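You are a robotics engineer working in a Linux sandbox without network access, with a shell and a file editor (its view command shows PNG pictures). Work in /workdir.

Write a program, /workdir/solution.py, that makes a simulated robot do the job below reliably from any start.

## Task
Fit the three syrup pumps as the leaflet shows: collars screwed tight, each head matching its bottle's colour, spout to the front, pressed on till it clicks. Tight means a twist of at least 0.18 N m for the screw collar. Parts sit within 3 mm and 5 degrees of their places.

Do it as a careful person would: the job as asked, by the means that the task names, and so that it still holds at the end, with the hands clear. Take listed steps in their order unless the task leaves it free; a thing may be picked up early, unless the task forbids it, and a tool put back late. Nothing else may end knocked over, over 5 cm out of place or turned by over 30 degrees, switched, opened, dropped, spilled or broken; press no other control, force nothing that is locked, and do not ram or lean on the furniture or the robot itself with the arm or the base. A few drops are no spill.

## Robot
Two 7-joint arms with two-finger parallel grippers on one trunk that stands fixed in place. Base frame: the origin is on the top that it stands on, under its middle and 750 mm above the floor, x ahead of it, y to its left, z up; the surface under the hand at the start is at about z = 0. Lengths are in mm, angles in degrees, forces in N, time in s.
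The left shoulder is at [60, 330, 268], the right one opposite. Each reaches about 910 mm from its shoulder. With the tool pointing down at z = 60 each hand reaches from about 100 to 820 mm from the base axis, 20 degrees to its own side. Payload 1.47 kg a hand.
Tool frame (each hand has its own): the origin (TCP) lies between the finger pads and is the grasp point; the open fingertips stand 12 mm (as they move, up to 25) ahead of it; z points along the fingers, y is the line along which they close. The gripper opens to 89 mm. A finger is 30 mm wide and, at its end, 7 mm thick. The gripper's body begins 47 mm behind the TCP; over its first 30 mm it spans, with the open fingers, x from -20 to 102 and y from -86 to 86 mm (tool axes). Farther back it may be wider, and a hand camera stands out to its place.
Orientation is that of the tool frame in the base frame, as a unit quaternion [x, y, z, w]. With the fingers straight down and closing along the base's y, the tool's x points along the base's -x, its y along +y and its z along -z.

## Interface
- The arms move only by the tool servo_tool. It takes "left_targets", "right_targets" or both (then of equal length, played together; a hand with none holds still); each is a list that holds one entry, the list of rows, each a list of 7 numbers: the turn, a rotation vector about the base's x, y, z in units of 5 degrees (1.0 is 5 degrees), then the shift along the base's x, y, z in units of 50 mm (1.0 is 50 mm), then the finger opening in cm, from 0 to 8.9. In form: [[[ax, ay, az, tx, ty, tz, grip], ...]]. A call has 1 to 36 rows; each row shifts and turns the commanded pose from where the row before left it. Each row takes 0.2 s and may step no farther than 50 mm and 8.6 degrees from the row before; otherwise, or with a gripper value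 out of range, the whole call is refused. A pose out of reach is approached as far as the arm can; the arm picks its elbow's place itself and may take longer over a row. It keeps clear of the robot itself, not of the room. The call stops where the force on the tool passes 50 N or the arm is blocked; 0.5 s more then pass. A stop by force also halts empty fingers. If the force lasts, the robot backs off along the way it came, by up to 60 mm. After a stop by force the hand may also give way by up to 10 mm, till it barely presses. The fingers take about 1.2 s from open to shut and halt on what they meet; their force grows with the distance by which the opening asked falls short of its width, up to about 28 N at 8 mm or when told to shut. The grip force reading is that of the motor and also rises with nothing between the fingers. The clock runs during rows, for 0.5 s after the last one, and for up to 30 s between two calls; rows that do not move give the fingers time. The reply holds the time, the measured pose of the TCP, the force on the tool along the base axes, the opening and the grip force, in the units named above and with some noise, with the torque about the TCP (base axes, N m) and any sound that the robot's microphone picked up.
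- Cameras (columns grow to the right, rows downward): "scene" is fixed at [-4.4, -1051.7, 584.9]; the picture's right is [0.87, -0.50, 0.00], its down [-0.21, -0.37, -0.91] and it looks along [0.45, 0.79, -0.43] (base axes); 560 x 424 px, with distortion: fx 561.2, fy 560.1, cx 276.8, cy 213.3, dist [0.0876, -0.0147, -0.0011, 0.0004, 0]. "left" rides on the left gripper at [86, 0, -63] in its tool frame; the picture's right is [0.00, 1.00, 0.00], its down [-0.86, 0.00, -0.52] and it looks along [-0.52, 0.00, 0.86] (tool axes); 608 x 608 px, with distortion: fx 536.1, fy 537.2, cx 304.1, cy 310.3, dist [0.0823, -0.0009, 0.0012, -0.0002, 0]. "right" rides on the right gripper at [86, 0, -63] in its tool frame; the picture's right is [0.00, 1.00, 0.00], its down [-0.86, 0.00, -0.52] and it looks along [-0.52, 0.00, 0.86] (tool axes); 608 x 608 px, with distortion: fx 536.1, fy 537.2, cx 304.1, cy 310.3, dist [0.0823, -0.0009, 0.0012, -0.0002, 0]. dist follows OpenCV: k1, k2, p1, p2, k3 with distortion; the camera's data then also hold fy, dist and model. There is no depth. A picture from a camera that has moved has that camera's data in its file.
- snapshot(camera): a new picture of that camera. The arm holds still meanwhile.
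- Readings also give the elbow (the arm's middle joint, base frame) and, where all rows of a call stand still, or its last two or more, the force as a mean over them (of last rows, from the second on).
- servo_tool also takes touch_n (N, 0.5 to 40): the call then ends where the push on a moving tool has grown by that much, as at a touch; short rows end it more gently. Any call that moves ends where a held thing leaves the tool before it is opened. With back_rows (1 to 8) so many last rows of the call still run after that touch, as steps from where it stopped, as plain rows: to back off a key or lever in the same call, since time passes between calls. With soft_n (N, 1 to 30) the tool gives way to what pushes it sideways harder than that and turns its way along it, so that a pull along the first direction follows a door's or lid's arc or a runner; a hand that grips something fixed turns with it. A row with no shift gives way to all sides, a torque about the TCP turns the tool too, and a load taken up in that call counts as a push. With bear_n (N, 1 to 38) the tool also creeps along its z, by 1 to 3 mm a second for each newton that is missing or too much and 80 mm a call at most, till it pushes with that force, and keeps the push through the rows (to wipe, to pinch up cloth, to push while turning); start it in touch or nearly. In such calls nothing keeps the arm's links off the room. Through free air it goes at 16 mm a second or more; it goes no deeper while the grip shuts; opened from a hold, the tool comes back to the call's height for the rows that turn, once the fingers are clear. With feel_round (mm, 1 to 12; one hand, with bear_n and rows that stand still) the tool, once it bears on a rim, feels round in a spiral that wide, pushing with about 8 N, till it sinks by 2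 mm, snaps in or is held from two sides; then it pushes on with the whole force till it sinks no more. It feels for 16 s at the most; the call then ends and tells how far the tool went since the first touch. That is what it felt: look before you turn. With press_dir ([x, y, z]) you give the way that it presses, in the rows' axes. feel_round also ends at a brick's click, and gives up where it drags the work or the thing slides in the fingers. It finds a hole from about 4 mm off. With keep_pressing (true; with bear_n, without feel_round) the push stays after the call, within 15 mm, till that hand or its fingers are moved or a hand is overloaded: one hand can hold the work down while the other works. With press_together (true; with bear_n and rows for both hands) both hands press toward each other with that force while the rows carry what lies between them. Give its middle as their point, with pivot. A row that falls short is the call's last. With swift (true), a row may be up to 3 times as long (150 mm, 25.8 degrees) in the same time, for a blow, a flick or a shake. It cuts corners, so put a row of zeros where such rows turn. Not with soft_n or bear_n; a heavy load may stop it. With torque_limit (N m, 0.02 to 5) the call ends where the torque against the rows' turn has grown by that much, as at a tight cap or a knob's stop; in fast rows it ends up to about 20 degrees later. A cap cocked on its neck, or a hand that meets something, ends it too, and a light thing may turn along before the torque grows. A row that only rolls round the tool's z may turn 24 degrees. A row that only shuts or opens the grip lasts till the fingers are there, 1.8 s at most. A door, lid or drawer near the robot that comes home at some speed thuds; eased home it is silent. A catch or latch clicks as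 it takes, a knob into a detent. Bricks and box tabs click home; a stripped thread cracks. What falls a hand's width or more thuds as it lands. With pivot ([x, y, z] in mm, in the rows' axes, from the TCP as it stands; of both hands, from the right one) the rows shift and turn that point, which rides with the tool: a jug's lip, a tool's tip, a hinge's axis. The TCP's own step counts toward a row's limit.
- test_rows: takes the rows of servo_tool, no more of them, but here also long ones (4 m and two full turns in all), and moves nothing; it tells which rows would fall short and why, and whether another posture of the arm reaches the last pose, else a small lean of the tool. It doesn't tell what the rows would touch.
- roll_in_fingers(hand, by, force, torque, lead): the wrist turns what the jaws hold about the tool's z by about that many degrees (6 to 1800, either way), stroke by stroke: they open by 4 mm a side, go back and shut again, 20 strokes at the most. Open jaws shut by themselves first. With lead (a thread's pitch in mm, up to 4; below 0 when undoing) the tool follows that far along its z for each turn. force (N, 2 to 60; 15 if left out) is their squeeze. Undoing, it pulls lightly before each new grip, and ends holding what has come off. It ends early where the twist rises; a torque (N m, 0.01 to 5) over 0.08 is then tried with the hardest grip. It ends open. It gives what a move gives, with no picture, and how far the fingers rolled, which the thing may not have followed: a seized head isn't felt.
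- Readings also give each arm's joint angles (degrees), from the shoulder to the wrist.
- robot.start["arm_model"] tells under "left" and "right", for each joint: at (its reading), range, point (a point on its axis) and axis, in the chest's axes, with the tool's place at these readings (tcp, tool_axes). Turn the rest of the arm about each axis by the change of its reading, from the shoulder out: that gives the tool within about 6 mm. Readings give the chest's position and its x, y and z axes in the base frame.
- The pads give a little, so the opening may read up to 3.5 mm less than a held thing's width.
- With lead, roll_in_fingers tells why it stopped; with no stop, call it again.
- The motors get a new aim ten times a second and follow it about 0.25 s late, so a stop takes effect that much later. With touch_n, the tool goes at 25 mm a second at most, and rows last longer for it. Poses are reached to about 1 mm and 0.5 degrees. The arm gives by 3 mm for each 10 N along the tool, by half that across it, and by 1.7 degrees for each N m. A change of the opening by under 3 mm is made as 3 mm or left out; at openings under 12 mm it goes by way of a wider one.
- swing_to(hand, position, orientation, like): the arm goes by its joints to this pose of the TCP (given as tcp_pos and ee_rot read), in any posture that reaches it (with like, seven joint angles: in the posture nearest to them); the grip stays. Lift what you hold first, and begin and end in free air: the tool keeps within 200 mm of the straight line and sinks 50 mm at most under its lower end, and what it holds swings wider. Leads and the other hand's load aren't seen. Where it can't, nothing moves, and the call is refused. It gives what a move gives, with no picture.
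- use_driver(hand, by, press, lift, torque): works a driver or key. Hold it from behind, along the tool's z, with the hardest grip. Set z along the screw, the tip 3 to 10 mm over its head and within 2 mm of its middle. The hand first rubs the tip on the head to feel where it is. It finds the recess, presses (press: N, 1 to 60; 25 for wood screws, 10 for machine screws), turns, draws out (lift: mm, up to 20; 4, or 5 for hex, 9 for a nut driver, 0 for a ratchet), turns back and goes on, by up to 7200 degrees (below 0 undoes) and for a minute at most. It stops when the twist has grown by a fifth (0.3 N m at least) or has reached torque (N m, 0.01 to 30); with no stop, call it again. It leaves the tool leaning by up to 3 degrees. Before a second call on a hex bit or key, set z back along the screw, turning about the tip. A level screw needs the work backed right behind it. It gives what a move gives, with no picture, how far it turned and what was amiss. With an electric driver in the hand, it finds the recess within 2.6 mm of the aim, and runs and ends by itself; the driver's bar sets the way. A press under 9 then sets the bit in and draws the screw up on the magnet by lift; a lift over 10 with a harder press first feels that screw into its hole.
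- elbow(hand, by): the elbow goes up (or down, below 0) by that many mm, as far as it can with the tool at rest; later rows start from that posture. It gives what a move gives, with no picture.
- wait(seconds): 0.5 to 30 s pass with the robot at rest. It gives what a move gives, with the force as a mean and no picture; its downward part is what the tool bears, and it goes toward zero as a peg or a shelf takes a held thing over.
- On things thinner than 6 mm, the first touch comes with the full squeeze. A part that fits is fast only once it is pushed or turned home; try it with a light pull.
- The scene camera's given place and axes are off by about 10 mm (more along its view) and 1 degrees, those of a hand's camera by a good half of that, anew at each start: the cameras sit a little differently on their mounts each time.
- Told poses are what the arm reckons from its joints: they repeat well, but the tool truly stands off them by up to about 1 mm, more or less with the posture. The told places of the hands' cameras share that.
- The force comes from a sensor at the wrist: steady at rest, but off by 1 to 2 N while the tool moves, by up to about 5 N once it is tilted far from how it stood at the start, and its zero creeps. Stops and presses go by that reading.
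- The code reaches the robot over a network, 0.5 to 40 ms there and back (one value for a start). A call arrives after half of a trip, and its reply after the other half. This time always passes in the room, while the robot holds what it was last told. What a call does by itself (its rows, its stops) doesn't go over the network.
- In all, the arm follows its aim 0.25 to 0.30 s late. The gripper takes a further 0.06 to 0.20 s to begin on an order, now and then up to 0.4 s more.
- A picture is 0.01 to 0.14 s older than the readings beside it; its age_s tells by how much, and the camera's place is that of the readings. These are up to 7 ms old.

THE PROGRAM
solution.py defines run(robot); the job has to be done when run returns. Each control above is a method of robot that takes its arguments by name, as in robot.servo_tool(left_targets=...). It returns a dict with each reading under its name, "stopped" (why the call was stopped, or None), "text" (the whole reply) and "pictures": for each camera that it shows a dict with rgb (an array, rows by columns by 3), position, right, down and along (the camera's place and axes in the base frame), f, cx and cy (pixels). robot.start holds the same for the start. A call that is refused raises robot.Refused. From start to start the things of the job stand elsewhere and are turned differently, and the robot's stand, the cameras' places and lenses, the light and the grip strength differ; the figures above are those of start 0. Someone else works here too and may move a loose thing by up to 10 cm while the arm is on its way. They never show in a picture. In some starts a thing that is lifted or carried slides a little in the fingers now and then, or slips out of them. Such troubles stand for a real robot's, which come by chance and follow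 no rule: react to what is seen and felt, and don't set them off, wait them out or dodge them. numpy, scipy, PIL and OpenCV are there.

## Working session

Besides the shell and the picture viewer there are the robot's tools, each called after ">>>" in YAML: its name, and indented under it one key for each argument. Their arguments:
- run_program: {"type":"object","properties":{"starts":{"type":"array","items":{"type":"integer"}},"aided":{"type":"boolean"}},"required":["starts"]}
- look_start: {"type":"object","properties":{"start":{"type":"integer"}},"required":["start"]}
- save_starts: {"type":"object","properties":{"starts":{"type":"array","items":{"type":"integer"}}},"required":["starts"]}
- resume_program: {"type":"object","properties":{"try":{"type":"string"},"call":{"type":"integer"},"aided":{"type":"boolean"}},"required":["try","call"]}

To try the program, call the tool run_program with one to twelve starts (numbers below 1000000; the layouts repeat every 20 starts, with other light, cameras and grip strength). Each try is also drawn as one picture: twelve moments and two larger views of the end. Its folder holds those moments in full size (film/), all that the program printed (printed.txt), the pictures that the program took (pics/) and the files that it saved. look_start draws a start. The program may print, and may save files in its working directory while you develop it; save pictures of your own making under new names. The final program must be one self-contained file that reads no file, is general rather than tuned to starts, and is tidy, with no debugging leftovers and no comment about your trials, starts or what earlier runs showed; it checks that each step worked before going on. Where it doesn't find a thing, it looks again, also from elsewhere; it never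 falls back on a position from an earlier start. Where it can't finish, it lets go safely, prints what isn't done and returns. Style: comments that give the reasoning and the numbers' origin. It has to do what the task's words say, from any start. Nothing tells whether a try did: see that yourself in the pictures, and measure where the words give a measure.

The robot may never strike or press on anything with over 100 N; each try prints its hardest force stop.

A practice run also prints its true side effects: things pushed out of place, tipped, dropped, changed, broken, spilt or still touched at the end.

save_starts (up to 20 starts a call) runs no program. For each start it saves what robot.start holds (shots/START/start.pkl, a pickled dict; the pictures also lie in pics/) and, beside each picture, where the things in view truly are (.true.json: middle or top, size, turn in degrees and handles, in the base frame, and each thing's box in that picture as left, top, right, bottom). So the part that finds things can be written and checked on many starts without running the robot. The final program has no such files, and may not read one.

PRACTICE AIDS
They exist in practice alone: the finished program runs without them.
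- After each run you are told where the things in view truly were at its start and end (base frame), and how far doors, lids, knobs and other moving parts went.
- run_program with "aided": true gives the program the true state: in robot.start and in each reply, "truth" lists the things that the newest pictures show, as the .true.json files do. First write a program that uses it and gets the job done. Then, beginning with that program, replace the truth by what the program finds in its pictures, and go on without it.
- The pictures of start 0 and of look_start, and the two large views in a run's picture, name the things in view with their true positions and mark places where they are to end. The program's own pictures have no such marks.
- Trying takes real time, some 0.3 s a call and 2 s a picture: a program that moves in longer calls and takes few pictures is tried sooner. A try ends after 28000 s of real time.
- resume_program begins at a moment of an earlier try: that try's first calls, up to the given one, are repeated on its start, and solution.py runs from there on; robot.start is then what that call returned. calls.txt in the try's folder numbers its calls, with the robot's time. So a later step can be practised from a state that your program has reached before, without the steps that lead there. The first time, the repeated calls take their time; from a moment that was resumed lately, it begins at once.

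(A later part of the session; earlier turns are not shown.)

```bash
cd /workdir; python3 -c "
import json,pickle
for s in range(20):
    T=json.load(open(f'shots/{s}/pics/000_scene.true.json'))['things']
    for t in T:
        if t['name']=='syrup rack' or t['tilt']: print(s,t)
    print(json.load(open(f'shots/{s}/pics/000_scene.json'))['position'])
"
```

```text
0 {'name': 'syrup rack', 'centre': [373.0, -121.0, 76.0], 'size': [284.0, 94.0, 135.0], 'yaw': -100.0, 'tilt': 0, 'foot_top_z': [8.0, 143.0], 'box': [171, 183, 249, 307]}
[-4.4, -1051.7, 584.9]
1 {'name': 'syrup rack', 'centre': [420.0, -102.0, 76.0], 'size': [284.0, 94.0, 135.0], 'yaw': 87.0, 'tilt': 0, 'foot_top_z': [8.0, 143.0], 'box': [154, 136, 266, 250]}
[-129.8, -969.0, 563.3]
2 {'name': 'syrup rack', 'centre': [393.0, -13.0, 76.0], 'size': [284.0, 94.0, 135.0], 'yaw': 76.0, 'tilt': 0, 'foot_top_z': [8.0, 143.0], 'box': [220, 183, 276, 295]}
[99.3, -986.9, 419.8]
3 {'name': 'syrup rack', 'centre': [376.0, -50.0, 76.0], 'size': [284.0, 94.0, 135.0], 'yaw': -91.0, 'tilt': 0, 'foot_top_z': [8.0, 143.0], 'box': [194, 147, 319, 203]}
[28.0, -110.3, 1103.3]
4 {'name': 'syrup rack', 'centre': [427.0, -140.0, 74.0], 'size': [284.0, 94.0, 135.0], 'yaw': -177.0, 'tilt': 1, 'foot_top_z': [4.0, 143.0], 'box': [164, 163, 306, 267]}
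[-50.6, -1030.8, 538.7]
5 {'name': 'syrup rack', 'centre': [365.0, -95.0, 76.0], 'size': [284.0, 94.0, 135.0], 'yaw': -88.0, 'tilt': 0, 'foot_top_z': [8.0, 143.0], 'box': [177, 212, 276, 311]}
[-25.3, -1092.5, 361.5]
6 {'name': 'syrup rack', 'centre': [378.0, -7.0, 76.0], 'size': [284.0, 94.0, 135.0], 'yaw': -90.0, 'tilt': 0, 'foot_top_z': [8.0, 143.0], 'box': [199, 162, 324, 256]}
[-11.0, 125.3, 1064.2]
7 {'name': 'syrup rack', 'centre': [386.0, -132.0, 76.0], 'size': [284.0, 94.0, 135.0], 'yaw': 81.0, 'tilt': 0, 'foot_top_z': [8.0, 143.0], 'box': [222, 191, 274, 278]}
[10.5, -1389.8, 568.0]
8 {'name': 'syrup rack', 'centre': [380.0, -100.0, 76.0], 'size': [284.0, 94.0, 135.0], 'yaw': -90.0, 'tilt': 0, 'foot_top_z': [8.0, 143.0], 'box': [156, 198, 271, 313]}
[-84.4, -999.1, 469.6]
9 {'name': 'syrup rack', 'centre': [429.0, -32.0, 74.0], 'size': [284.0, 94.0, 135.0], 'yaw': -168.0, 'tilt': 1, 'foot_top_z': [4.0, 144.0], 'box': [140, 209, 280, 306]}
[-71.4, -988.4, 382.0]
10 {'name': 'syrup rack', 'centre': [361.0, -102.0, 76.0], 'size': [284.0, 94.0, 135.0], 'yaw': -92.0, 'tilt': 0, 'foot_top_z': [8.0, 143.0], 'box': [162, 176, 262, 295]}
[-45.7, -1024.8, 553.3]
11 {'name': 'syrup rack', 'centre': [439.0, -66.0, 74.0], 'size': [284.0, 94.0, 135.0], 'yaw': -167.0, 'tilt': 1, 'foot_top_z': [4.0, 144.0], 'box': [157, 177, 291, 283]}
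[-103.3, -954.1, 497.5]
12 {'name': 'syrup rack', 'centre': [437.0, -24.0, 74.0], 'size': [284.0, 94.0, 135.0], 'yaw': 157.0, 'tilt': 1, 'foot_top_z': [4.0, 144.0], 'box': [159, 195, 305, 268]}
[4.6, -1030.4, 375.0]
13 {'name': 'syrup rack', 'centre': [359.0, -103.0, 76.0], 'size': [284.0, 94.0, 135.0], 'yaw': -90.0, 'tilt': 0, 'foot_top_z': [8.0, 143.0], 'box': [211, 187, 303, 312]}
[69.5, -1027.4, 531.2]
14 {'name': 'syrup rack', 'centre': [370.0, -121.0, 76.0], 'size': [284.0, 94.0, 135.0], 'yaw': 99.0, 'tilt': 0, 'foot_top_z': [8.0, 143.0], 'box': [156, 216, 283, 321]}
[-91.3, -1045.9, 389.9]
15 {'name': 'syrup rack', 'centre': [438.0, -6.0, 74.0], 'size': [284.0, 94.0, 135.0], 'yaw': -41.0, 'tilt': 2, 'foot_top_z': [2.0, 145.0], 'box': [233, 176, 365, 260]}
[126.0, -1004.5, 479.9]
16 {'name': 'syrup rack', 'centre': [359.0, -186.0, 76.0], 'size': [284.0, 94.0, 135.0], 'yaw': -71.0, 'tilt': 0, 'foot_top_z': [8.0, 143.0], 'box': [173, 166, 299, 281]}
[102.7, -1115.4, 505.8]
17 {'name': 'syrup rack', 'centre': [429.0, -64.0, 74.0], 'size': [284.0, 94.0, 135.0], 'yaw': 159.0, 'tilt': 1, 'foot_top_z': [4.0, 144.0], 'box': [179, 196, 323, 270]}
[88.7, -1050.0, 481.7]
18 {'name': 'syrup rack', 'centre': [367.0, -204.0, 76.0], 'size': [284.0, 94.0, 135.0], 'yaw': -91.0, 'tilt': 0, 'foot_top_z': [8.0, 143.0], 'box': [253, 208, 324, 295]}
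[-105.9, -1449.3, 585.6]
19 {'name': 'syrup rack', 'centre': [463.0, -116.0, 74.0], 'size': [284.0, 94.0, 135.0], 'yaw': -175.0, 'tilt': 1, 'foot_top_z': [4.0, 144.0], 'box': [154, 202, 295, 297]}
[-105.2, -1018.9, 409.7]
```

View /workdir/runs/002_start4/pics/000_scene.png

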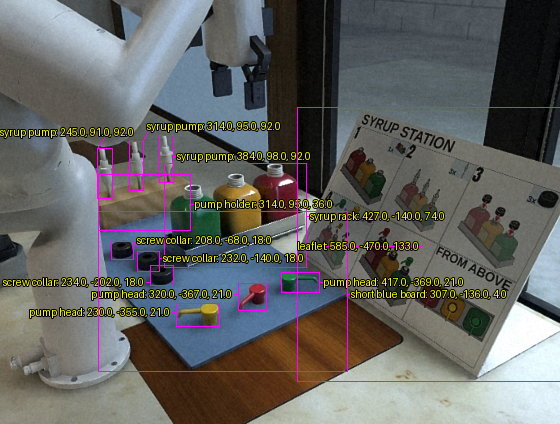

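```bash
cd /workdir; python3 -c "
from PIL import Image
im=Image.new('RGB',(608*3,608*3))
for i,s in enumerate([1,2,3,4,5,6,7,8,9]):
    im.paste(Image.open(f'shots/{s}/pics/000_right.png'),((i%3)*608,(i//3)*608))
im.save(f'dev/rights.png')
Image.open('shots/0/pics/000_right.png').crop((0,230,510,608)).rotate(180).resize((1530,1134),Image.LANCZOS).save('dev/leaf.png')
"
```

```text
(no output)
```

View /workdir/dev/leaf.png

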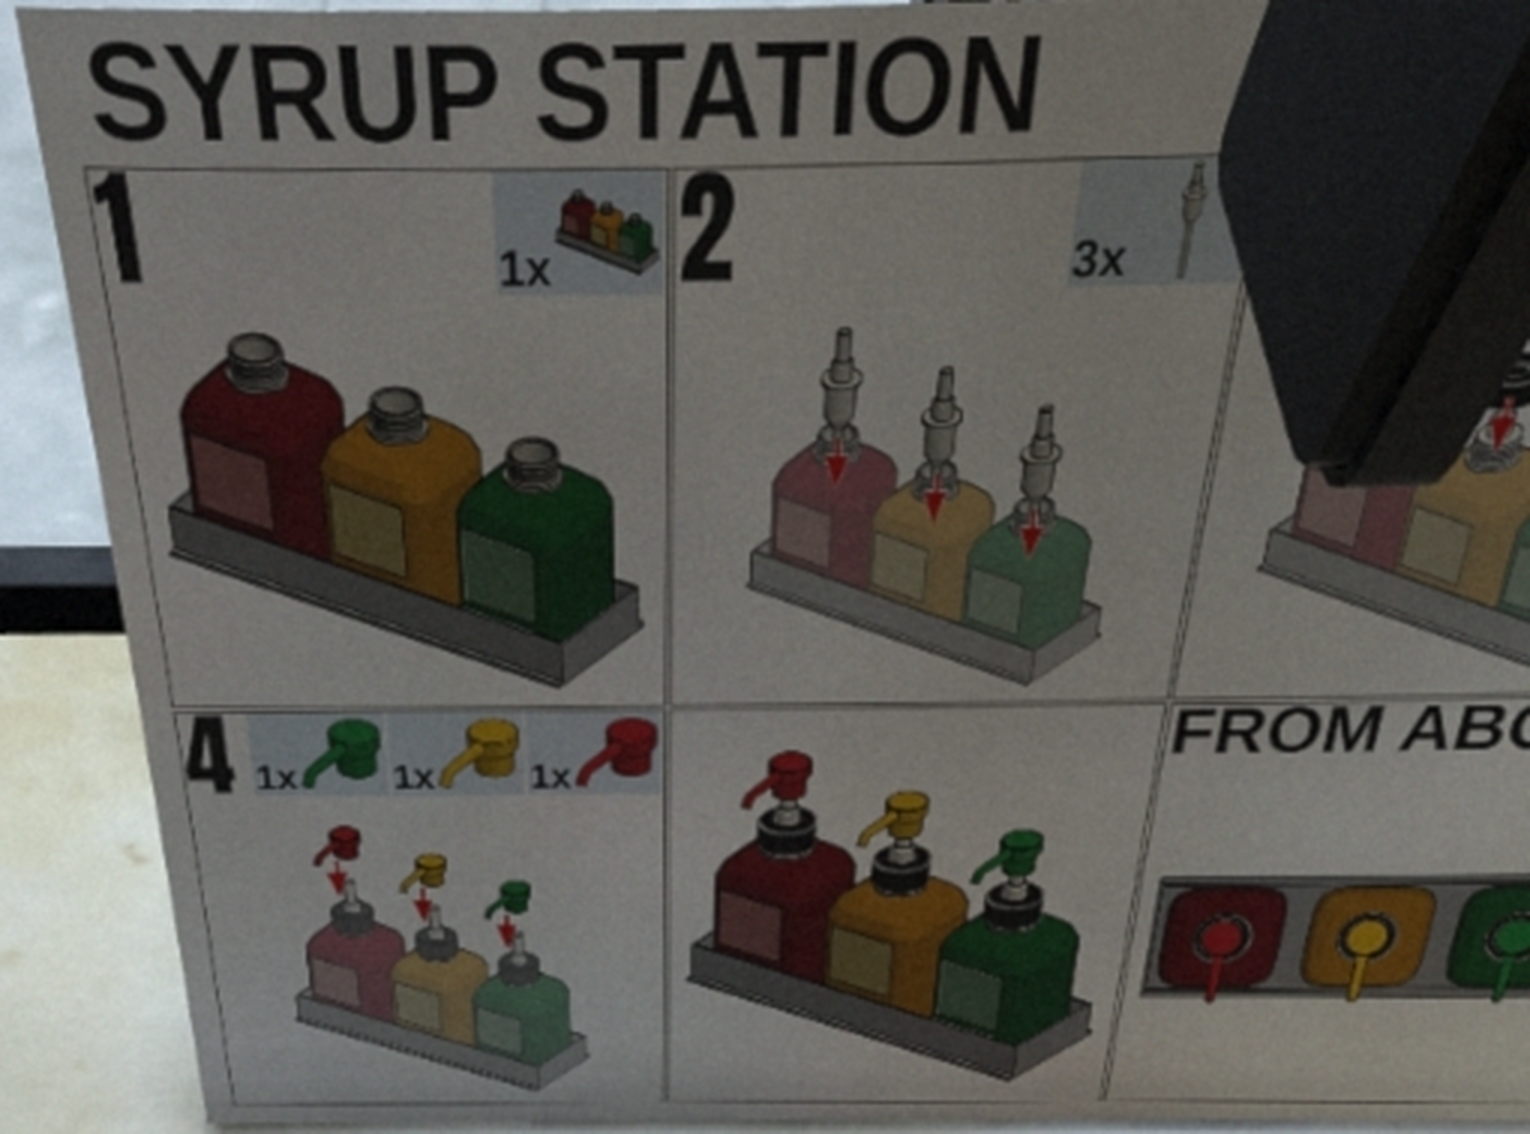

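```bash
cd /workdir; cat > dev/base.py <<'EOF'
import pickle
import numpy as np
from scipy.spatial.transform import Rotation as Rot

def down(yaw, tilt=0.0):
    """tool pointing down, camera looking toward azimuth yaw; tilt>0 leans the fingers toward that azimuth"""
    return Rot.from_euler('z', yaw, degrees=True) * Rot.from_euler('y', 180 - tilt, degrees=True)

class Arm:
    def __init__(s, robot, side):
        s.r, s.side = robot, side
        s.last = robot.start
        s.grip = min(89, robot.start[side + '_gripper_width'])
        s.n = 0
    @property
    def p(s): return np.array(s.last[s.side + '_tcp_pos'], float)
    @property
    def R(s): return Rot.from_quat(s.last[s.side + '_ee_rot'])
    def rows(s, rows, **kw):
        s.last = s.r.servo_tool(**{s.side + '_targets': [[list(map(float, r)) for r in rows]]}, **kw)
        return s.last
    def go(s, p, R=None, step=40, astep=8, **kw):
        R = s.R if R is None else R
        d = np.array(p, float) - s.p
        w = np.degrees((R * s.R.inv()).as_rotvec())
        n = int(max(1, np.ceil(np.linalg.norm(d) / step), np.ceil(np.linalg.norm(w) / astep)))
        rows = [[*(w / n / 5), *(d / n / 50), s.grip / 10]] * n
        for i in range(0, n, 36):
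            r = s.rows(rows[i:i + 36], **kw)
            if r['stopped']: print('STOP', r['stopped']); break
        return r
    def setgrip(s, w, n=1):
        s.grip = w
        return s.rows([[0] * 6 + [w / 10]] * n)
    def snap(s, cam=None, name=None):
        cam = cam or s.side
        r = s.r.snapshot(camera=cam)
        s.last = r
        s.n += 1
        pickle.dump(r, open(f'snap_{name or s.side + str(s.n)}.pkl', 'wb'))
        return r
    def look(s, target, dist, yaw, elev=59, **kw):
        R = down(yaw, 58.8 - elev)
        along = R.apply([-0.5188, 0, 0.8549])
        cam = np.array(target, float) - along * dist
        r = s.go(cam - R.apply([86, 0, -63]), R)
        return r
EOF
cat dev/base.py > solution.py; cat >> solution.py <<'EOF'

def run(robot):
    T = robot.start['truth']
    print(T)
    L, Rr = Arm(robot, 'left'), Arm(robot, 'right')
    r = L.go([300, 400, 400]); print(r['text']); print(r.keys()); print(r['pictures'].keys())
    Rr.last = r
    def lk(t, d, yaw, el, name):
        r = Rr.look(t, d, yaw, el)
        print(name, Rr.p, Rr.last['right_joint angles'], r['stopped'])
        Rr.snap(name=name)
    lk([330, -150, 0], 560, 0, 85, 'over1')
    lk([330, -50, 0], 560, 0, 85, 'over2')
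    lk([330, -250, 0], 560, 0, 85, 'over3')
    lk([333, -392, 21], 200, 0, 59, 'head1')
    lk([333, -392, 21], 200, 0, 85, 'head2')
    lk([261, -277, 18], 200, 0, 80, 'col1')
    lk([261, -277, 18], 200, -30, 59, 'col2')
    Rr.go([300, -250, 300])
    lk([357, -214, 143], 200, 0, 59, 'neck1')
    lk([357, -214, 143], 200, 0, 85, 'neck2')
    lk([357, -214, 143], 220, 45, 30, 'neck3')
    Rr.go([300, -100, 300])
    lk([271, 80, 150], 200, 45, 59, 'pump1')
    lk([271, 80, 130], 220, 80, 30, 'pump2')
    r = lk([271, 80, 130], 220, 80, 10, 'pump3')
    print(Rr.last['text'])
EOF
```

```text
(no output)
```

>>> run_program:
  starts: [0]
  aided: true

```text
start 0: the program crashed; ended at 5 s after 3 calls; force stops 0; side effects: none; picture: runs/003_start0/film.png
truly, at the start (base frame, mm): syrup rack middle [373.0, -121.0, 76.0], turned -100.0 degrees; syrup pump middle [271.0, 80.0, 92.0], turned -90.0 degrees; syrup pump middle [341.0, 80.0, 92.0], turned -90.0 degrees; syrup pump middle [411.0, 81.0, 92.0], turned -90.0 degrees; screw collar middle [246.0, -70.0, 18.0], turned -90.0 degrees; pump head middle [333.0, -392.0, 21.0], turned -50.0 degrees; screw collar middle [247.0, -150.0, 18.0], turned -90.0 degrees; pump head middle [233.0, -364.0, 21.0], turned -125.0 degrees; screw collar middle [261.0, -277.0, 18.0], turned 38.0 degrees; pump head middle [423.0, -390.0, 21.0], turned -30.0 degrees; pump holder middle [341.0, 81.0, 36.0], turned -90.0 degrees; leaflet middle [585.0, -470.0, 133.0], turned -90.0 degrees; short blue board middle [322.0, -150.0, 4.0], turned -90.0 degrees
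truly, at the end (base frame, mm): syrup rack middle [373.0, -121.0, 76.0], turned -100.0 degrees; syrup pump middle [271.0, 80.0, 92.0], turned -90.0 degrees; syrup pump middle [341.0, 80.0, 92.0], turned -90.0 degrees; syrup pump middle [411.0, 81.0, 92.0], turned -90.0 degrees; screw collar middle [246.0, -70.0, 18.0], turned -90.0 degrees; pump head middle [333.0, -392.0, 21.0], turned -50.0 degrees; screw collar middle [247.0, -150.0, 18.0], turned -90.0 degrees; pump head middle [233.0, -364.0, 21.0], turned -125.0 degrees; screw collar middle [261.0, -277.0, 18.0], turned 38.0 degrees; pump head middle [423.0, -390.0, 21.0], turned -30.0 degrees
41.0, 81.0, 36.0], 'size': [70.0, 210.0, 56.0], 'yaw': -90.0, 'tilt': 0, 'foot_top_z': [8.0, 64.0]}, {'name': 'leaflet', 'centre': [585.0, -470.0, 133.0], 'size': [420.0, 193.0, 265.0], 'yaw': -90.0, 'tilt': 0, 'foot_top_z': [0.0, 265.0]}, {'name': 'short blue board', 'centre': [322.0, -150.0, 4.0], 'size': [600.0, 300.0, 8.0], 'yaw': -90.0, 'tilt': 0, 'foot_top_z': [0.0, 8.0]}]
clock: 3.1
left_tcp_pos: [300.0, 400.4, 399.2]
left_ee_rot: [0.001, 1.0, -0.001, 0.001]
left_contact_force: [0.0, -0.2, 0.2]
left_moment: [0.03, -0.01, 0.0]
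left_gripper_width: 88.8
left_grip_force: 0.0
left_joint angles: [31.7, -49.1, -24.5, 122.4, -18.7, 103.2, -169.5]
left_elbow: [-90.9, 449.0, 496.0]
right_tcp_pos: [371.4, -387.2, 414.3]
right_ee_rot: [0.0, 1.0, 0.0, 0.0]
right_contact_force: [0.2, -0.1, -0.1]
right_moment: [0.02, 0.03, 0.0]
right_gripper_width: 88.8
right_grip_force: 0.0
right_joint angles: [-53.7, -34.0, 27.5, 112.2, 15.1, 98.4, 151.9]
right_elbow: [5.1, -215.0, 537.1]
left joints allow a turn about the tool's z of: [80.0, -360.0]
chest position: [0.0, 0.0, 267.9]
chest axes: [[1.0, 0.0001, 0.0], [-0.0001, 1.0, 0.0], [0.0, 0.0, 1.0]]
dict_keys(['stopped', 'text', 'clock', 'left_tcp_pos', 'left_ee_rot', 'left_contact_force', 'left_moment', 'left_gripper_width', 'left_grip_force', 'left_joint angles', 'left_elbow', 'right_tcp_pos', 'right_ee_rot', 'right_contact_force', 'right_moment', 'right_gripper_width', 'right_grip_force', 'right_joint angles', 'right_elbow', "left joints allow a turn about the tool's z of", 'chest position', 'chest axes', 'truth', 'pictures'])
dict_keys([])
over1 [ 329.4 -149.7  463.6] [-82.8, -38.3, 64.2, 76.7, 34.4, 142.0, 172.2] None
Traceback (most recent call last):
  File "solution.py", line 60, in run
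    lk([330, -50, 0], 560, 0, 85, 'over2')
    ~~^^^^^^^^^^^^^^^^^^^^^^^^^^^^^^^^^^^^
  File "solution.py", line 56, in lk
    r = Rr.look(t, d, yaw, el)
  File "solution.py", line 46, in look
    r = s.go(cam - R.apply([86, 0, -63]), R)
  File "solution.py", line 24, in go
    d = np.array(p, float) - s.p
                             ^^^
  File "solution.py", line 16, in p
    def p(s): return np.array(s.last[s.side + '_tcp_pos'], float)
                              ~~~~~~^^^^^^^^^^^^^^^^^^^^^
KeyError: 'right_tcp_pos'
```

```bash
cd /workdir; ls -R runs/003_start0 | head -30; python3 - <<'EOF'
import re
for f in ['dev/base.py','solution.py']:
    s=open(f).read()
    s=s.replace("""        s.last = r
        s.n += 1
        pickle.dump(r,""","""        s.n += 1
        pickle.dump({'snap': r, 'last': s.last},""")
    s=s.replace("    print(T)\n","").replace("print(r['text']); print(r.keys()); print(r['pictures'].keys())","")
    open(f,'w').write(s)
EOF
python3 -c "
import pickle
d=pickle.load(open('/workdir/runs/003_start0/snap_over1.pkl','rb'))
print({k:v for k,v in d.items() if k not in ('pictures','truth')}); print({k:v for k,v in d['pictures']['right'].items() if k!='rgb'})"
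```

```text
runs/003_start0:
calls.txt
film
film.png
pics
printed.txt
snap_over1.pkl
solution.py

runs/003_start0/film:
00_0s.png
01_0s.png
02_0s.png
03_5s.png
04_5s.png
05_5s.png
06_5s.png
07_5s.png
08_5s.png
09_5s.png
10_5s.png
11_5s.png

runs/003_start0/pics:
000_left.json
000_left.png
000_right.json
000_right.png
000_scene.json
000_scene.png
{'stopped': None, 'text': 'taken', 'taken': ''}
{'position': array([ 279.5, -148.6,  558.2]), 'right': array([-0.0036,  1.    , -0.0049]), 'down': array([0.9959, 0.0041, 0.0906]), 'along': array([ 0.0906, -0.0046, -0.9959]), 'f': 536.1, 'cx': 304.1, 'cy': 310.3, 'fy': 537.2, 'dist': array([ 0.0823, -0.0009,  0.0012, -0.0002,  0.    ]), 'model': 'radial', 'age_s': 0.031}
```

>>> run_program:
  starts: [0]
  aided: true

```text
start 0: the program ran to its end; ended at 29 s after 29 calls; force stops 0; side effects: none; picture: runs/004_start0/film.png
truly, at the start (base frame, mm): syrup rack middle [373.0, -121.0, 76.0], turned -100.0 degrees; syrup pump middle [271.0, 80.0, 92.0], turned -90.0 degrees; syrup pump middle [341.0, 80.0, 92.0], turned -90.0 degrees; syrup pump middle [411.0, 81.0, 92.0], turned -90.0 degrees; screw collar middle [246.0, -70.0, 18.0], turned -90.0 degrees; pump head middle [333.0, -392.0, 21.0], turned -50.0 degrees; screw collar middle [247.0, -150.0, 18.0], turned -90.0 degrees; pump head middle [233.0, -364.0, 21.0], turned -125.0 degrees; screw collar middle [261.0, -277.0, 18.0], turned 38.0 degrees; pump head middle [423.0, -390.0, 21.0], turned -30.0 degrees; pump holder middle [341.0, 81.0, 36.0], turned -90.0 degrees; leaflet middle [585.0, -470.0, 133.0], turned -90.0 degrees; short blue board middle [322.0, -150.0, 4.0], turned -90.0 degrees
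truly, at the end (base frame, mm): syrup rack middle [373.0, -121.0, 76.0], turned -100.0 degrees; syrup pump middle [271.0, 80.0, 92.0], turned -90.0 degrees; syrup pump middle [341.0, 80.0, 92.0], turned -90.0 degrees; syrup pump middle [411.0, 81.0, 92.0], turned -90.0 degrees; screw collar middle [246.0, -70.0, 18.0], turned -90.0 degrees; pump head middle [333.0, -392.0, 21.0], turned -50.0 degrees; screw collar middle [247.0, -150.0, 18.0], turned -90.0 degrees; pump head middle [233.0, -364.0, 21.0], turned -125.0 degrees; screw collar middle [261.0, -277.0, 18.0], turned 38.0 degrees; pump head middle [423.0, -390.0, 21.0], turned -30.0 degrees; pump holder middle [341.0, 81.0, 36.0], turned -90.0 degrees; short blue board middle [322.0, -150.0, 4.0], turned -90.0 degrees
over1 [ 329.6 -149.5  463.8] [-83.2, -38.1, 64.7, 76.4, 34.4, 142.3, 172.3] None
over2 [330.2 -75.1 462.6] [-95.4, -51.3, 59.1, 65.3, 56.5, 154.6, 175.2] None
over3 [ 329.5 -250.6  463.3] [-93.1, -45.0, 55.6, 82.9, 25.3, 142.2, 145.1] None
head1 [ 315.7 -391.1  128.7] [-78.2, -69.9, 62.0, 159.5, 56.8, 80.6, 120.4] None
head2 [ 365.5 -392.2  126.5] [-104.3, -59.7, 83.4, 130.7, 41.5, 91.4, 129.3] None
col1 [ 282.6 -277.1  125.2] [-68.5, -68.9, 69.7, 149.3, 49.0, 98.2, 140.4] None
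col2 [ 248.9 -268.   126.2] [-42.3, -90.3, 56.9, 168.9, 57.1, 97.5, 175.6] None
neck1 [ 340.  -213.7  250.7] [-51.7, -65.0, 49.9, 139.6, 43.8, 93.4, 157.8] None
neck2 [ 388.3 -214.4  247.8] [-82.2, -42.8, 76.3, 112.9, 33.9, 106.8, 162.2] None
neck3 [ 297.  -273.9  238.8] [-35.5, -77.5, 18.8, 167.8, 46.7, 83.0, 101.0] None
pump1 [258.6  68.3 258.7] [-36.6, -57.0, 70.1, 113.4, 51.7, 92.8, 158.2] None
pump2 [256.7  -5.6 225.7] [-9.9, -60.6, 51.3, 152.4, 72.2, 70.3, 104.1] None
pump3 [251.4 -29.8 191.9] [12.5, -52.0, 38.3, 170.7, 94.6, 49.8, 81.8] None
clock: 29.1
left_tcp_pos: [299.7, 400.0, 399.0]
left_ee_rot: [0.001, 1.0, 0.0, 0.001]
left_contact_force: [-0.1, -0.4, -0.1]
left_moment: [0.06, -0.02, 0.0]
left_gripper_width: 88.8
left_grip_force: 0.1
left_joint angles: [31.6, -49.2, -24.4, 122.5, -18.7, 103.2, -169.4]
left_elbow: [-91.0, 448.1, 495.9]
right_tcp_pos: [251.4, -29.8, 191.9]
right_ee_rot: [-0.586, 0.696, 0.268, 0.317]
right_contact_force: [0.5, -0.1, 0.0]
right_moment: [0.0, 0.05, 0.07]
right_gripper_width: 88.8
right_grip_force: 0.0
right_joint angles: [12.5, -52.0, 38.3, 170.7, 94.6, 49.8, 81.8]
right_elbow: [-147.9, -343.0, 481.0]
right joints allow a turn about the tool's z of: [90.0, -100.0]
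chest position: [0.0, 0.0, 267.9]
chest axes: [[1.0, 0.0, 0.0], [0.0, 1.0, 0.0], [0.0, 0.0, 1.0]]
```

```bash
cd /workdir; cat runs/004_start0/calls.txt | cut -c1-200 | head; ls runs/004_start0/pics; cat > dev/mont.py <<'EOF'
import sys,pickle,glob
from PIL import Image,ImageDraw
def mont(files,out,cols=3,scale=1):
    ims=[]
    for f in files:
        if f.endswith('.pkl'):
            d=pickle.load(open(f,'rb')); p=list(d['snap']['pictures'].values())[0]; im=Image.fromarray(p['rgb'])
        else: im=Image.open(f).convert('RGB')
        if scale!=1: im=im.resize((int(im.width*scale),int(im.height*scale)),Image.LANCZOS)
        ImageDraw.Draw(im).text((4,4),f.split('/')[-1],fill=(255,255,0)); ims.append(im)
    w=max(i.width for i in ims);h=max(i.height for i in ims)
    M=Image.new('RGB',(w*cols,h*((len(ims)+cols-1)//cols)))
    for i,im in enumerate(ims): M.paste(im,((i%cols)*w,(i//cols)*h))
    M.save(out)
if __name__=='__main__':
    mont(sys.argv[4:],sys.argv[1],int(sys.argv[2]),float(sys.argv[3]))
EOF
python3 dev/mont.py dev/m.png 3 1 runs/004_start0/snap_{over1,over3,head1,head2,col1,col2}.pkl;python3 dev/mont.py dev/m2.png 3 1 runs/004_start0/snap_{neck1,neck2,neck3,pump1,pump2,pump3}.pkl
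```

```text
1 3.1 s servo_tool
2 5.1 s servo_tool
3 5.2 s snapshot
4 6.5 s servo_tool
5 6.5 s snapshot
6 8.1 s servo_tool
7 8.2 s snapshot
8 10.8 s servo_tool
9 10.8 s snapshot
10 12.2 s servo_tool
000_left.json
000_left.png
000_right.json
000_right.png
000_scene.json
000_scene.png
004_right.json
004_right.png
006_right.json
006_right.png
008_right.json
008_right.png
011_right.json
011_right.png
013_right.json
013_right.png
015_right.json
015_right.png
018_right.json
018_right.png
021_right.json
021_right.png
023_right.json
023_right.png
026_right.json
026_right.png
029_right.json
029_right.png
032_right.json
032_right.png
034_right.json
034_right.png
```

View /workdir/dev/m.png

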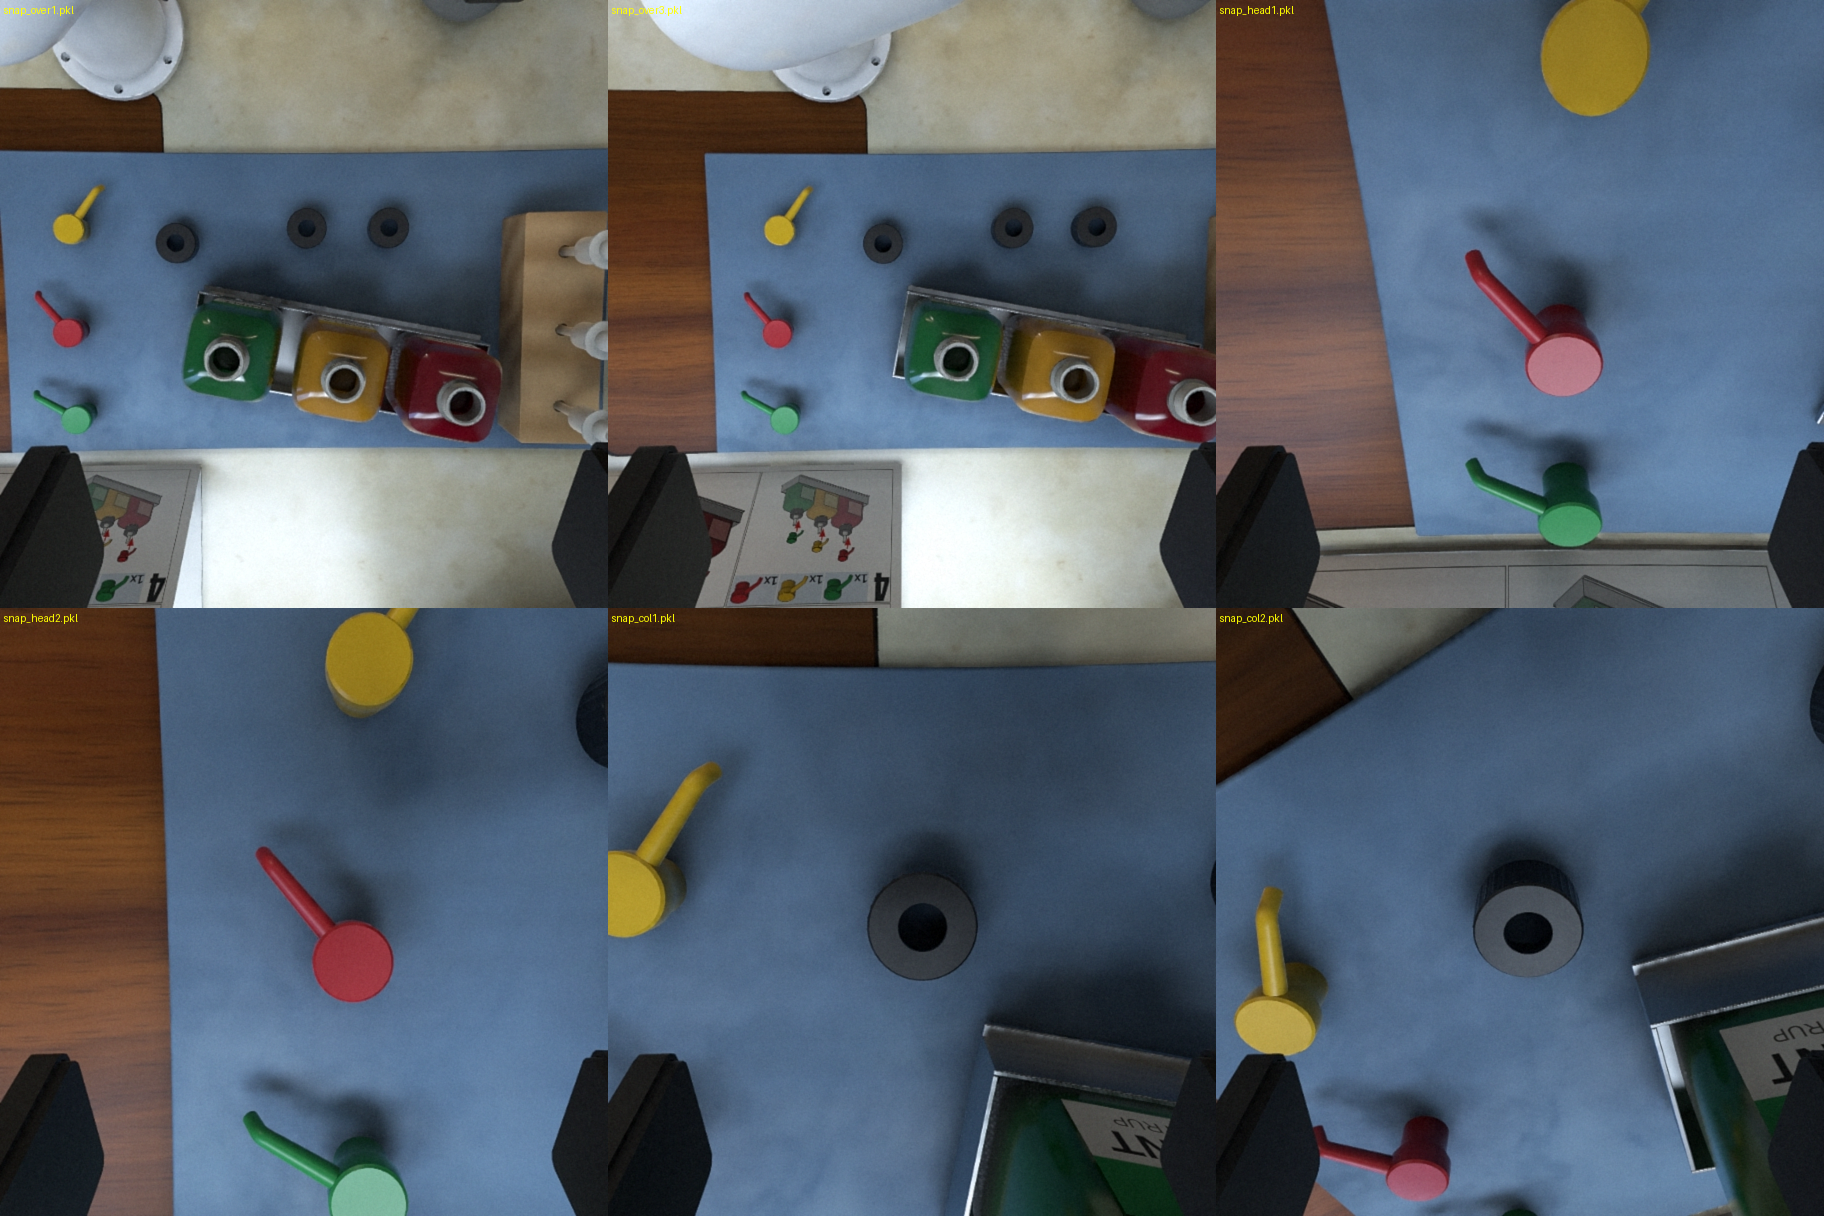

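View /workdir/dev/m2.png

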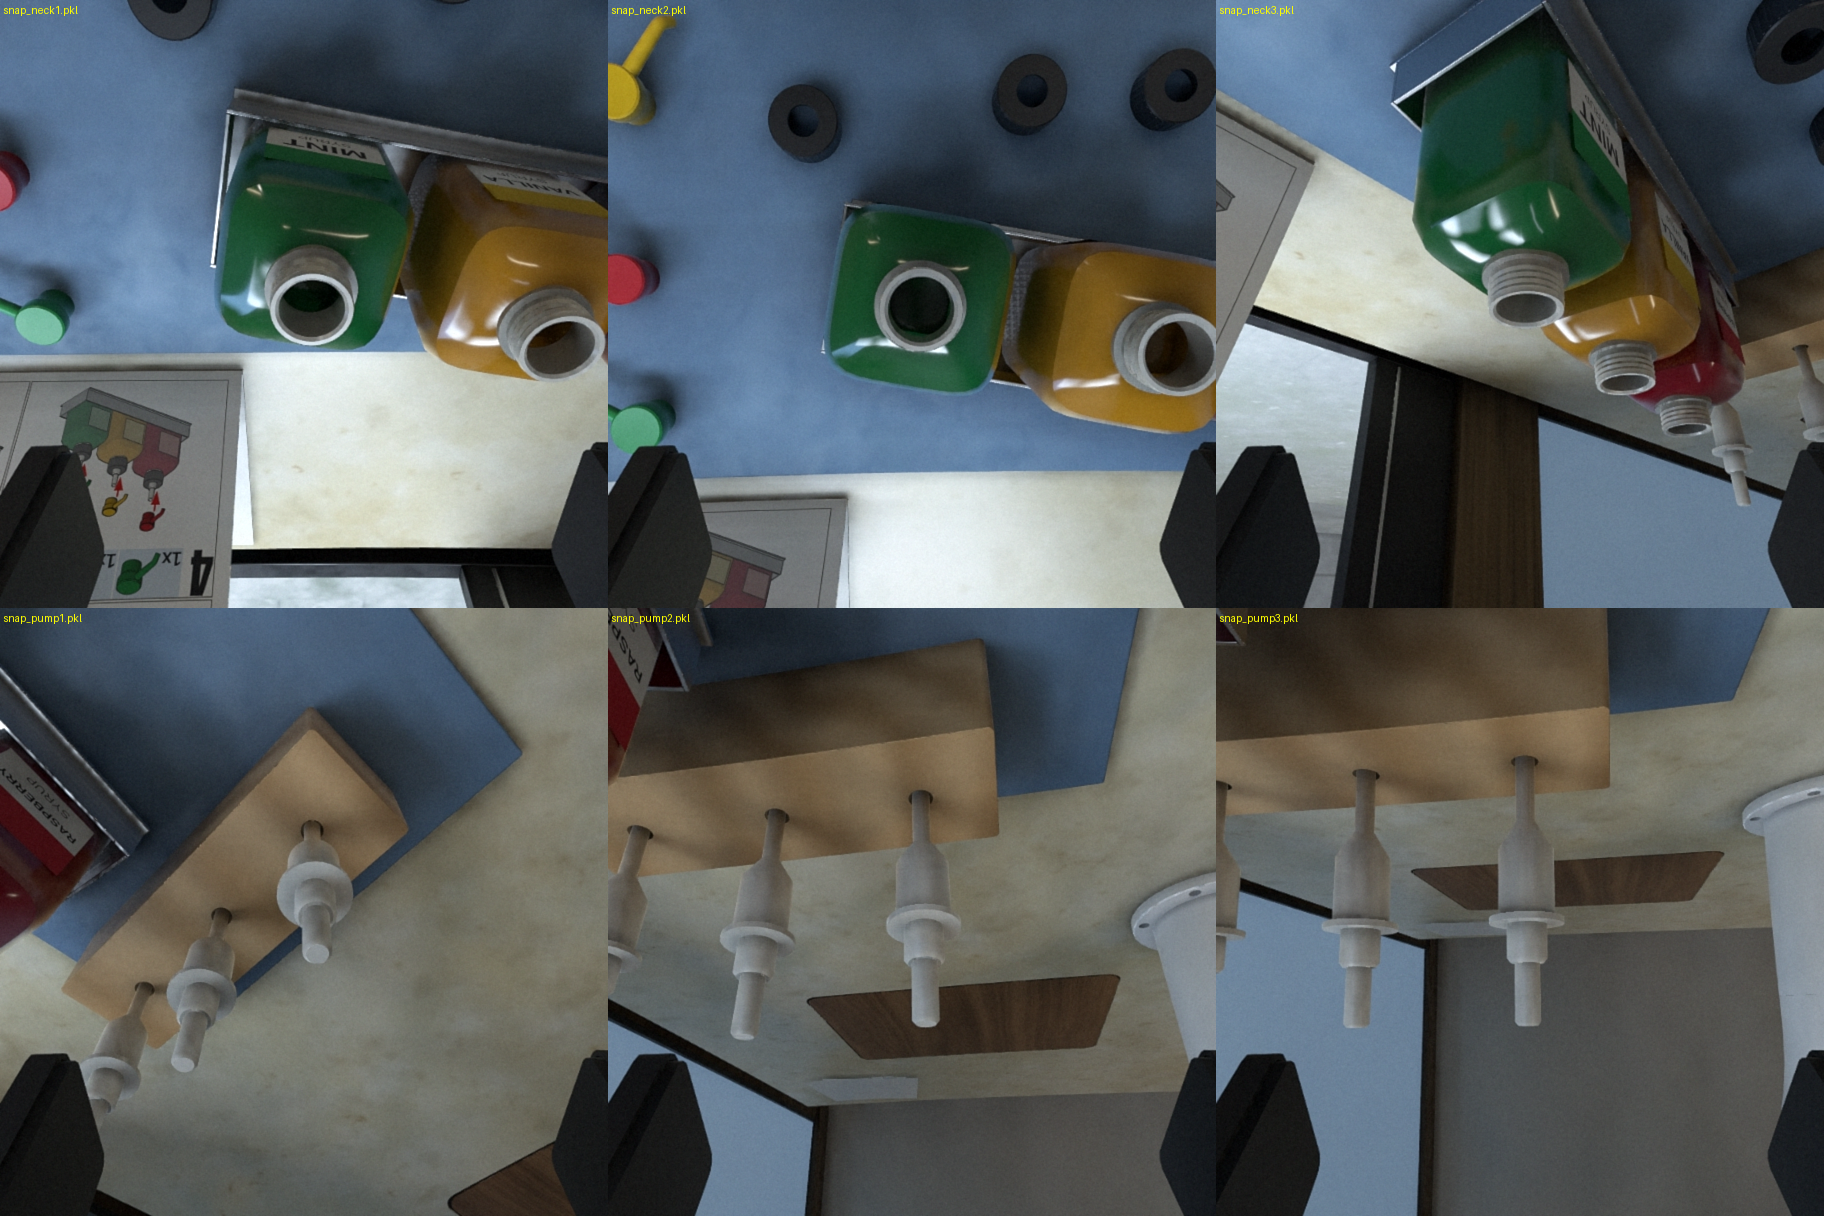

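```bash
cd /workdir; python3 - <<'EOF'
import pickle
from PIL import Image
def L(n): return Image.fromarray(pickle.load(open(f'runs/004_start0/snap_{n}.pkl','rb'))['snap']['pictures']['right']['rgb'])
M=Image.new('RGB',(1800,1200))
M.paste(L('pump3').crop((240,130,390,430)).resize((600,1200),Image.BICUBIC),(0,0))
M.paste(L('neck3').crop((250,230,370,350)).resize((600,600),Image.BICUBIC),(600,0))
M.paste(L('neck2').crop((250,245,370,365)).resize((600,600),Image.BICUBIC),(1200,0))
M.paste(L('col2').crop((240,240,380,380)).point(lambda v:min(255,v*2)).resize((600,600),Image.BICUBIC),(600,600))
M.paste(L('head1').crop((235,235,405,405)).resize((600,600),Image.BICUBIC),(1200,600))
M.save('dev/m.png')
EOF
```

```text
(no output)
```

View /workdir/dev/m.png

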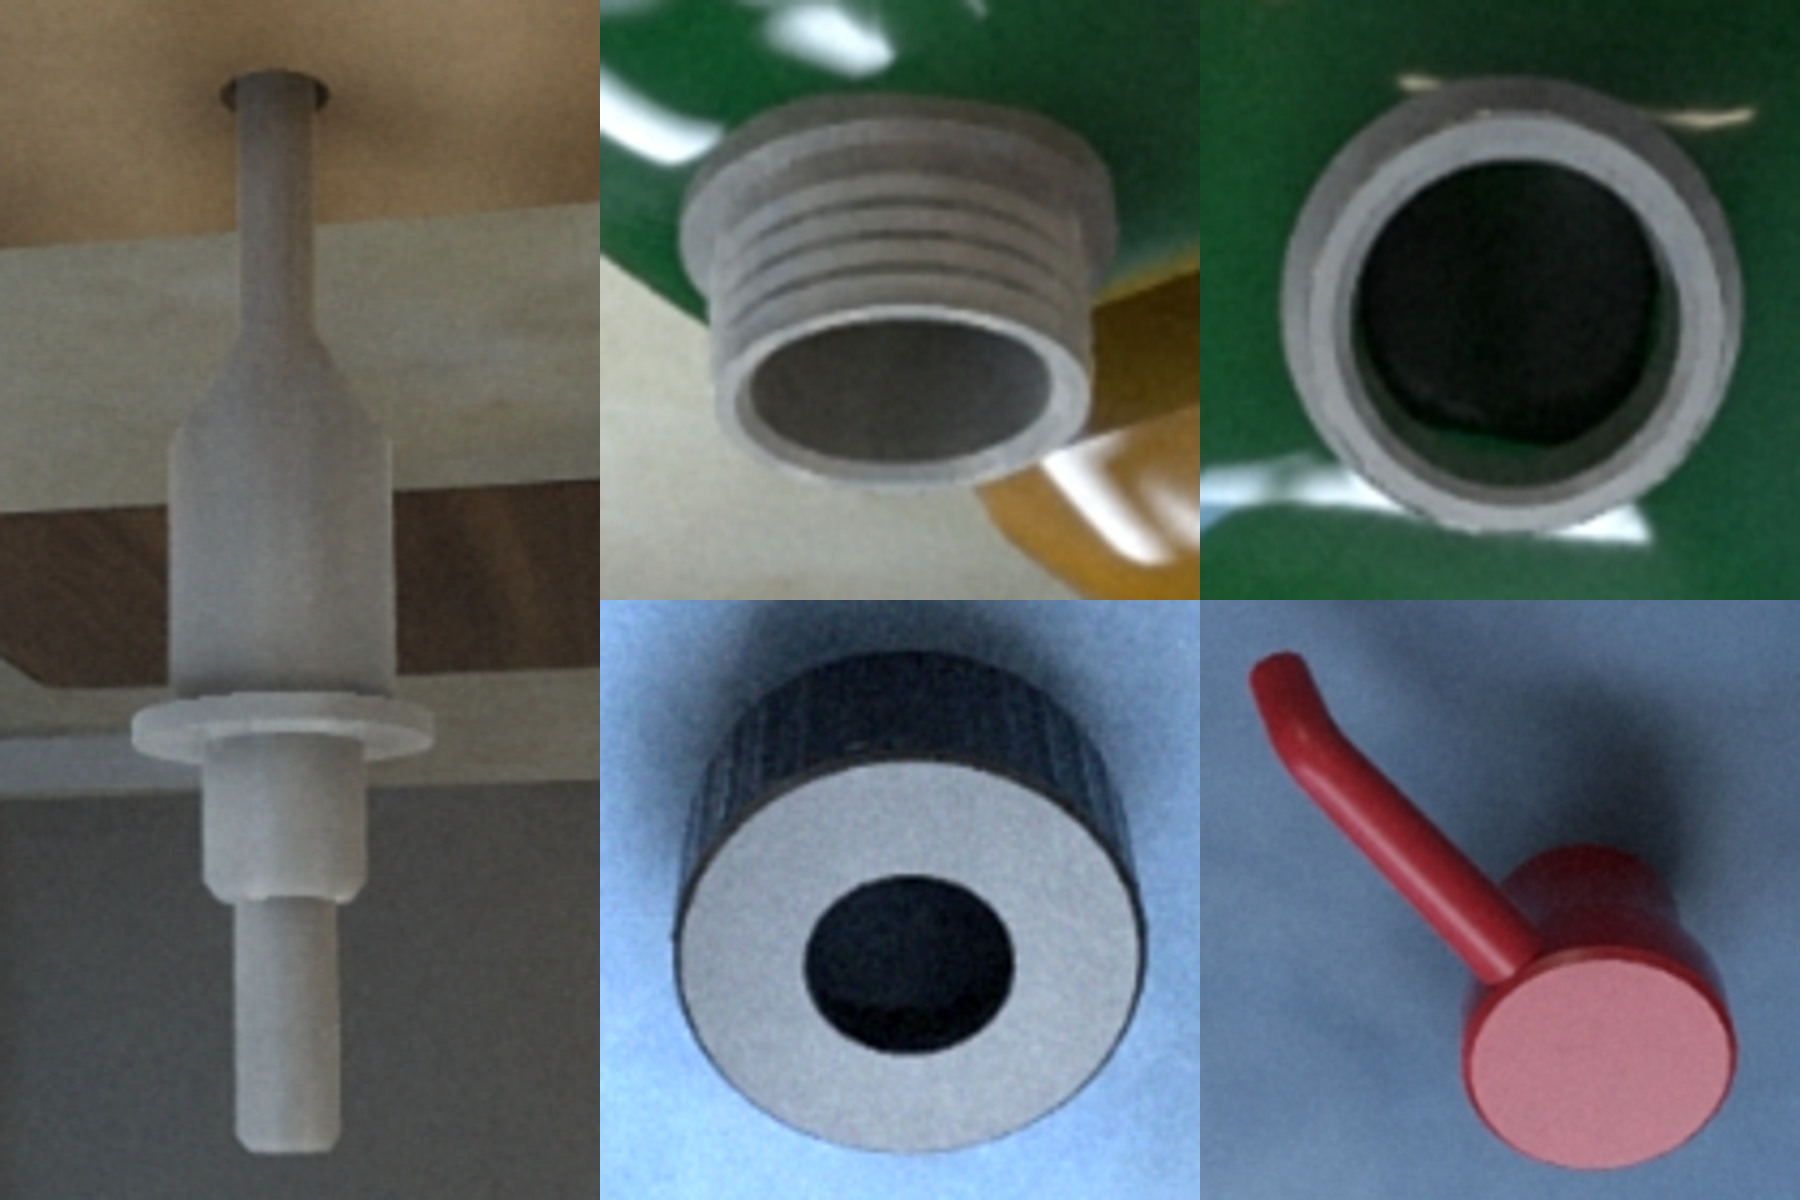

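```bash
cd /workdir; cat dev/base.py > solution.py; cat >> solution.py <<'EOF'

def run(robot):
    L, A = Arm(robot, 'left'), Arm(robot, 'right')
    def pr(tag, a=A):
        r=a.last; s=a.side
        print(tag, r['clock'], a.p, np.round(np.degrees((a.R*down(0).inv()).as_rotvec()),2), r[s+'_contact_force'], r[s+'_gripper_width'], r[s+'_grip_force'], r['stopped'])
    A.go([200, -200, 200], down(0)); pr('go')
    for i in range(3): A.rows([[0]*6+[8.9]]); pr('zero')
    for i in range(4): A.rows([[0,0,0,0.2/50,0,0,8.9]]); pr('x+.2')
    for i in range(3):
        A.rows([[0,0,0,0,0.8,0,8.9]]*3); pr('y+120')
        A.rows([[0,0,0,0,-0.8,0,8.9]]*3); pr('y-120')
    A.last=robot.wait(seconds=1); pr('wait')
    A.go([300, -320, 200], down(0)); pr('go')
    A.go([280, -340, 200], down(0)); pr('go')
    L.last=A.last
    L.go([300, 50, 330], down(0)); pr('L',L)
    L.go([300, -20, 330], down(-90,50)); pr('L',L)
    L.go([280, -50, 300], down(-90,58.8)); pr('L',L)
    A.last=L.last
    A.go([280, -340, 330], down(0)); pr('go')
    L.last=A.last; L.snap(name='g_side')
    A.go([280, -340, 330], down(-90)); pr('go')
    L.last=A.last; L.snap(name='g_89')
    for w in (50,25,0):
        A.setgrip(w); pr('grip'); L.last=A.last; L.snap(name='g_%d'%w); A.snap(name='own_%d'%w)
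    L.go([300, 100, 400], down(0))
    A.last=L.last
    A.go([280, -340, 330], down(0))
    A.go([195, -210, 100], down(0))
    for w in (0,16,28,39,55,70):
        A.setgrip(w); pr('grip')
        A.go([195, -210, 42], down(0))
        A.go([195, -210, 12], down(0), step=2, touch_n=3); pr('touch %d'%w)
        if w==0: print(A.last['text'])
        A.rows([[0]*6+[w/10]]*2); pr('zero')
        A.rows([[0,0,0,0,0,0.2,w/10]]); pr('up10')
        A.go([195, -210, 60], down(0))
EOF
```

```text
(no output)
```

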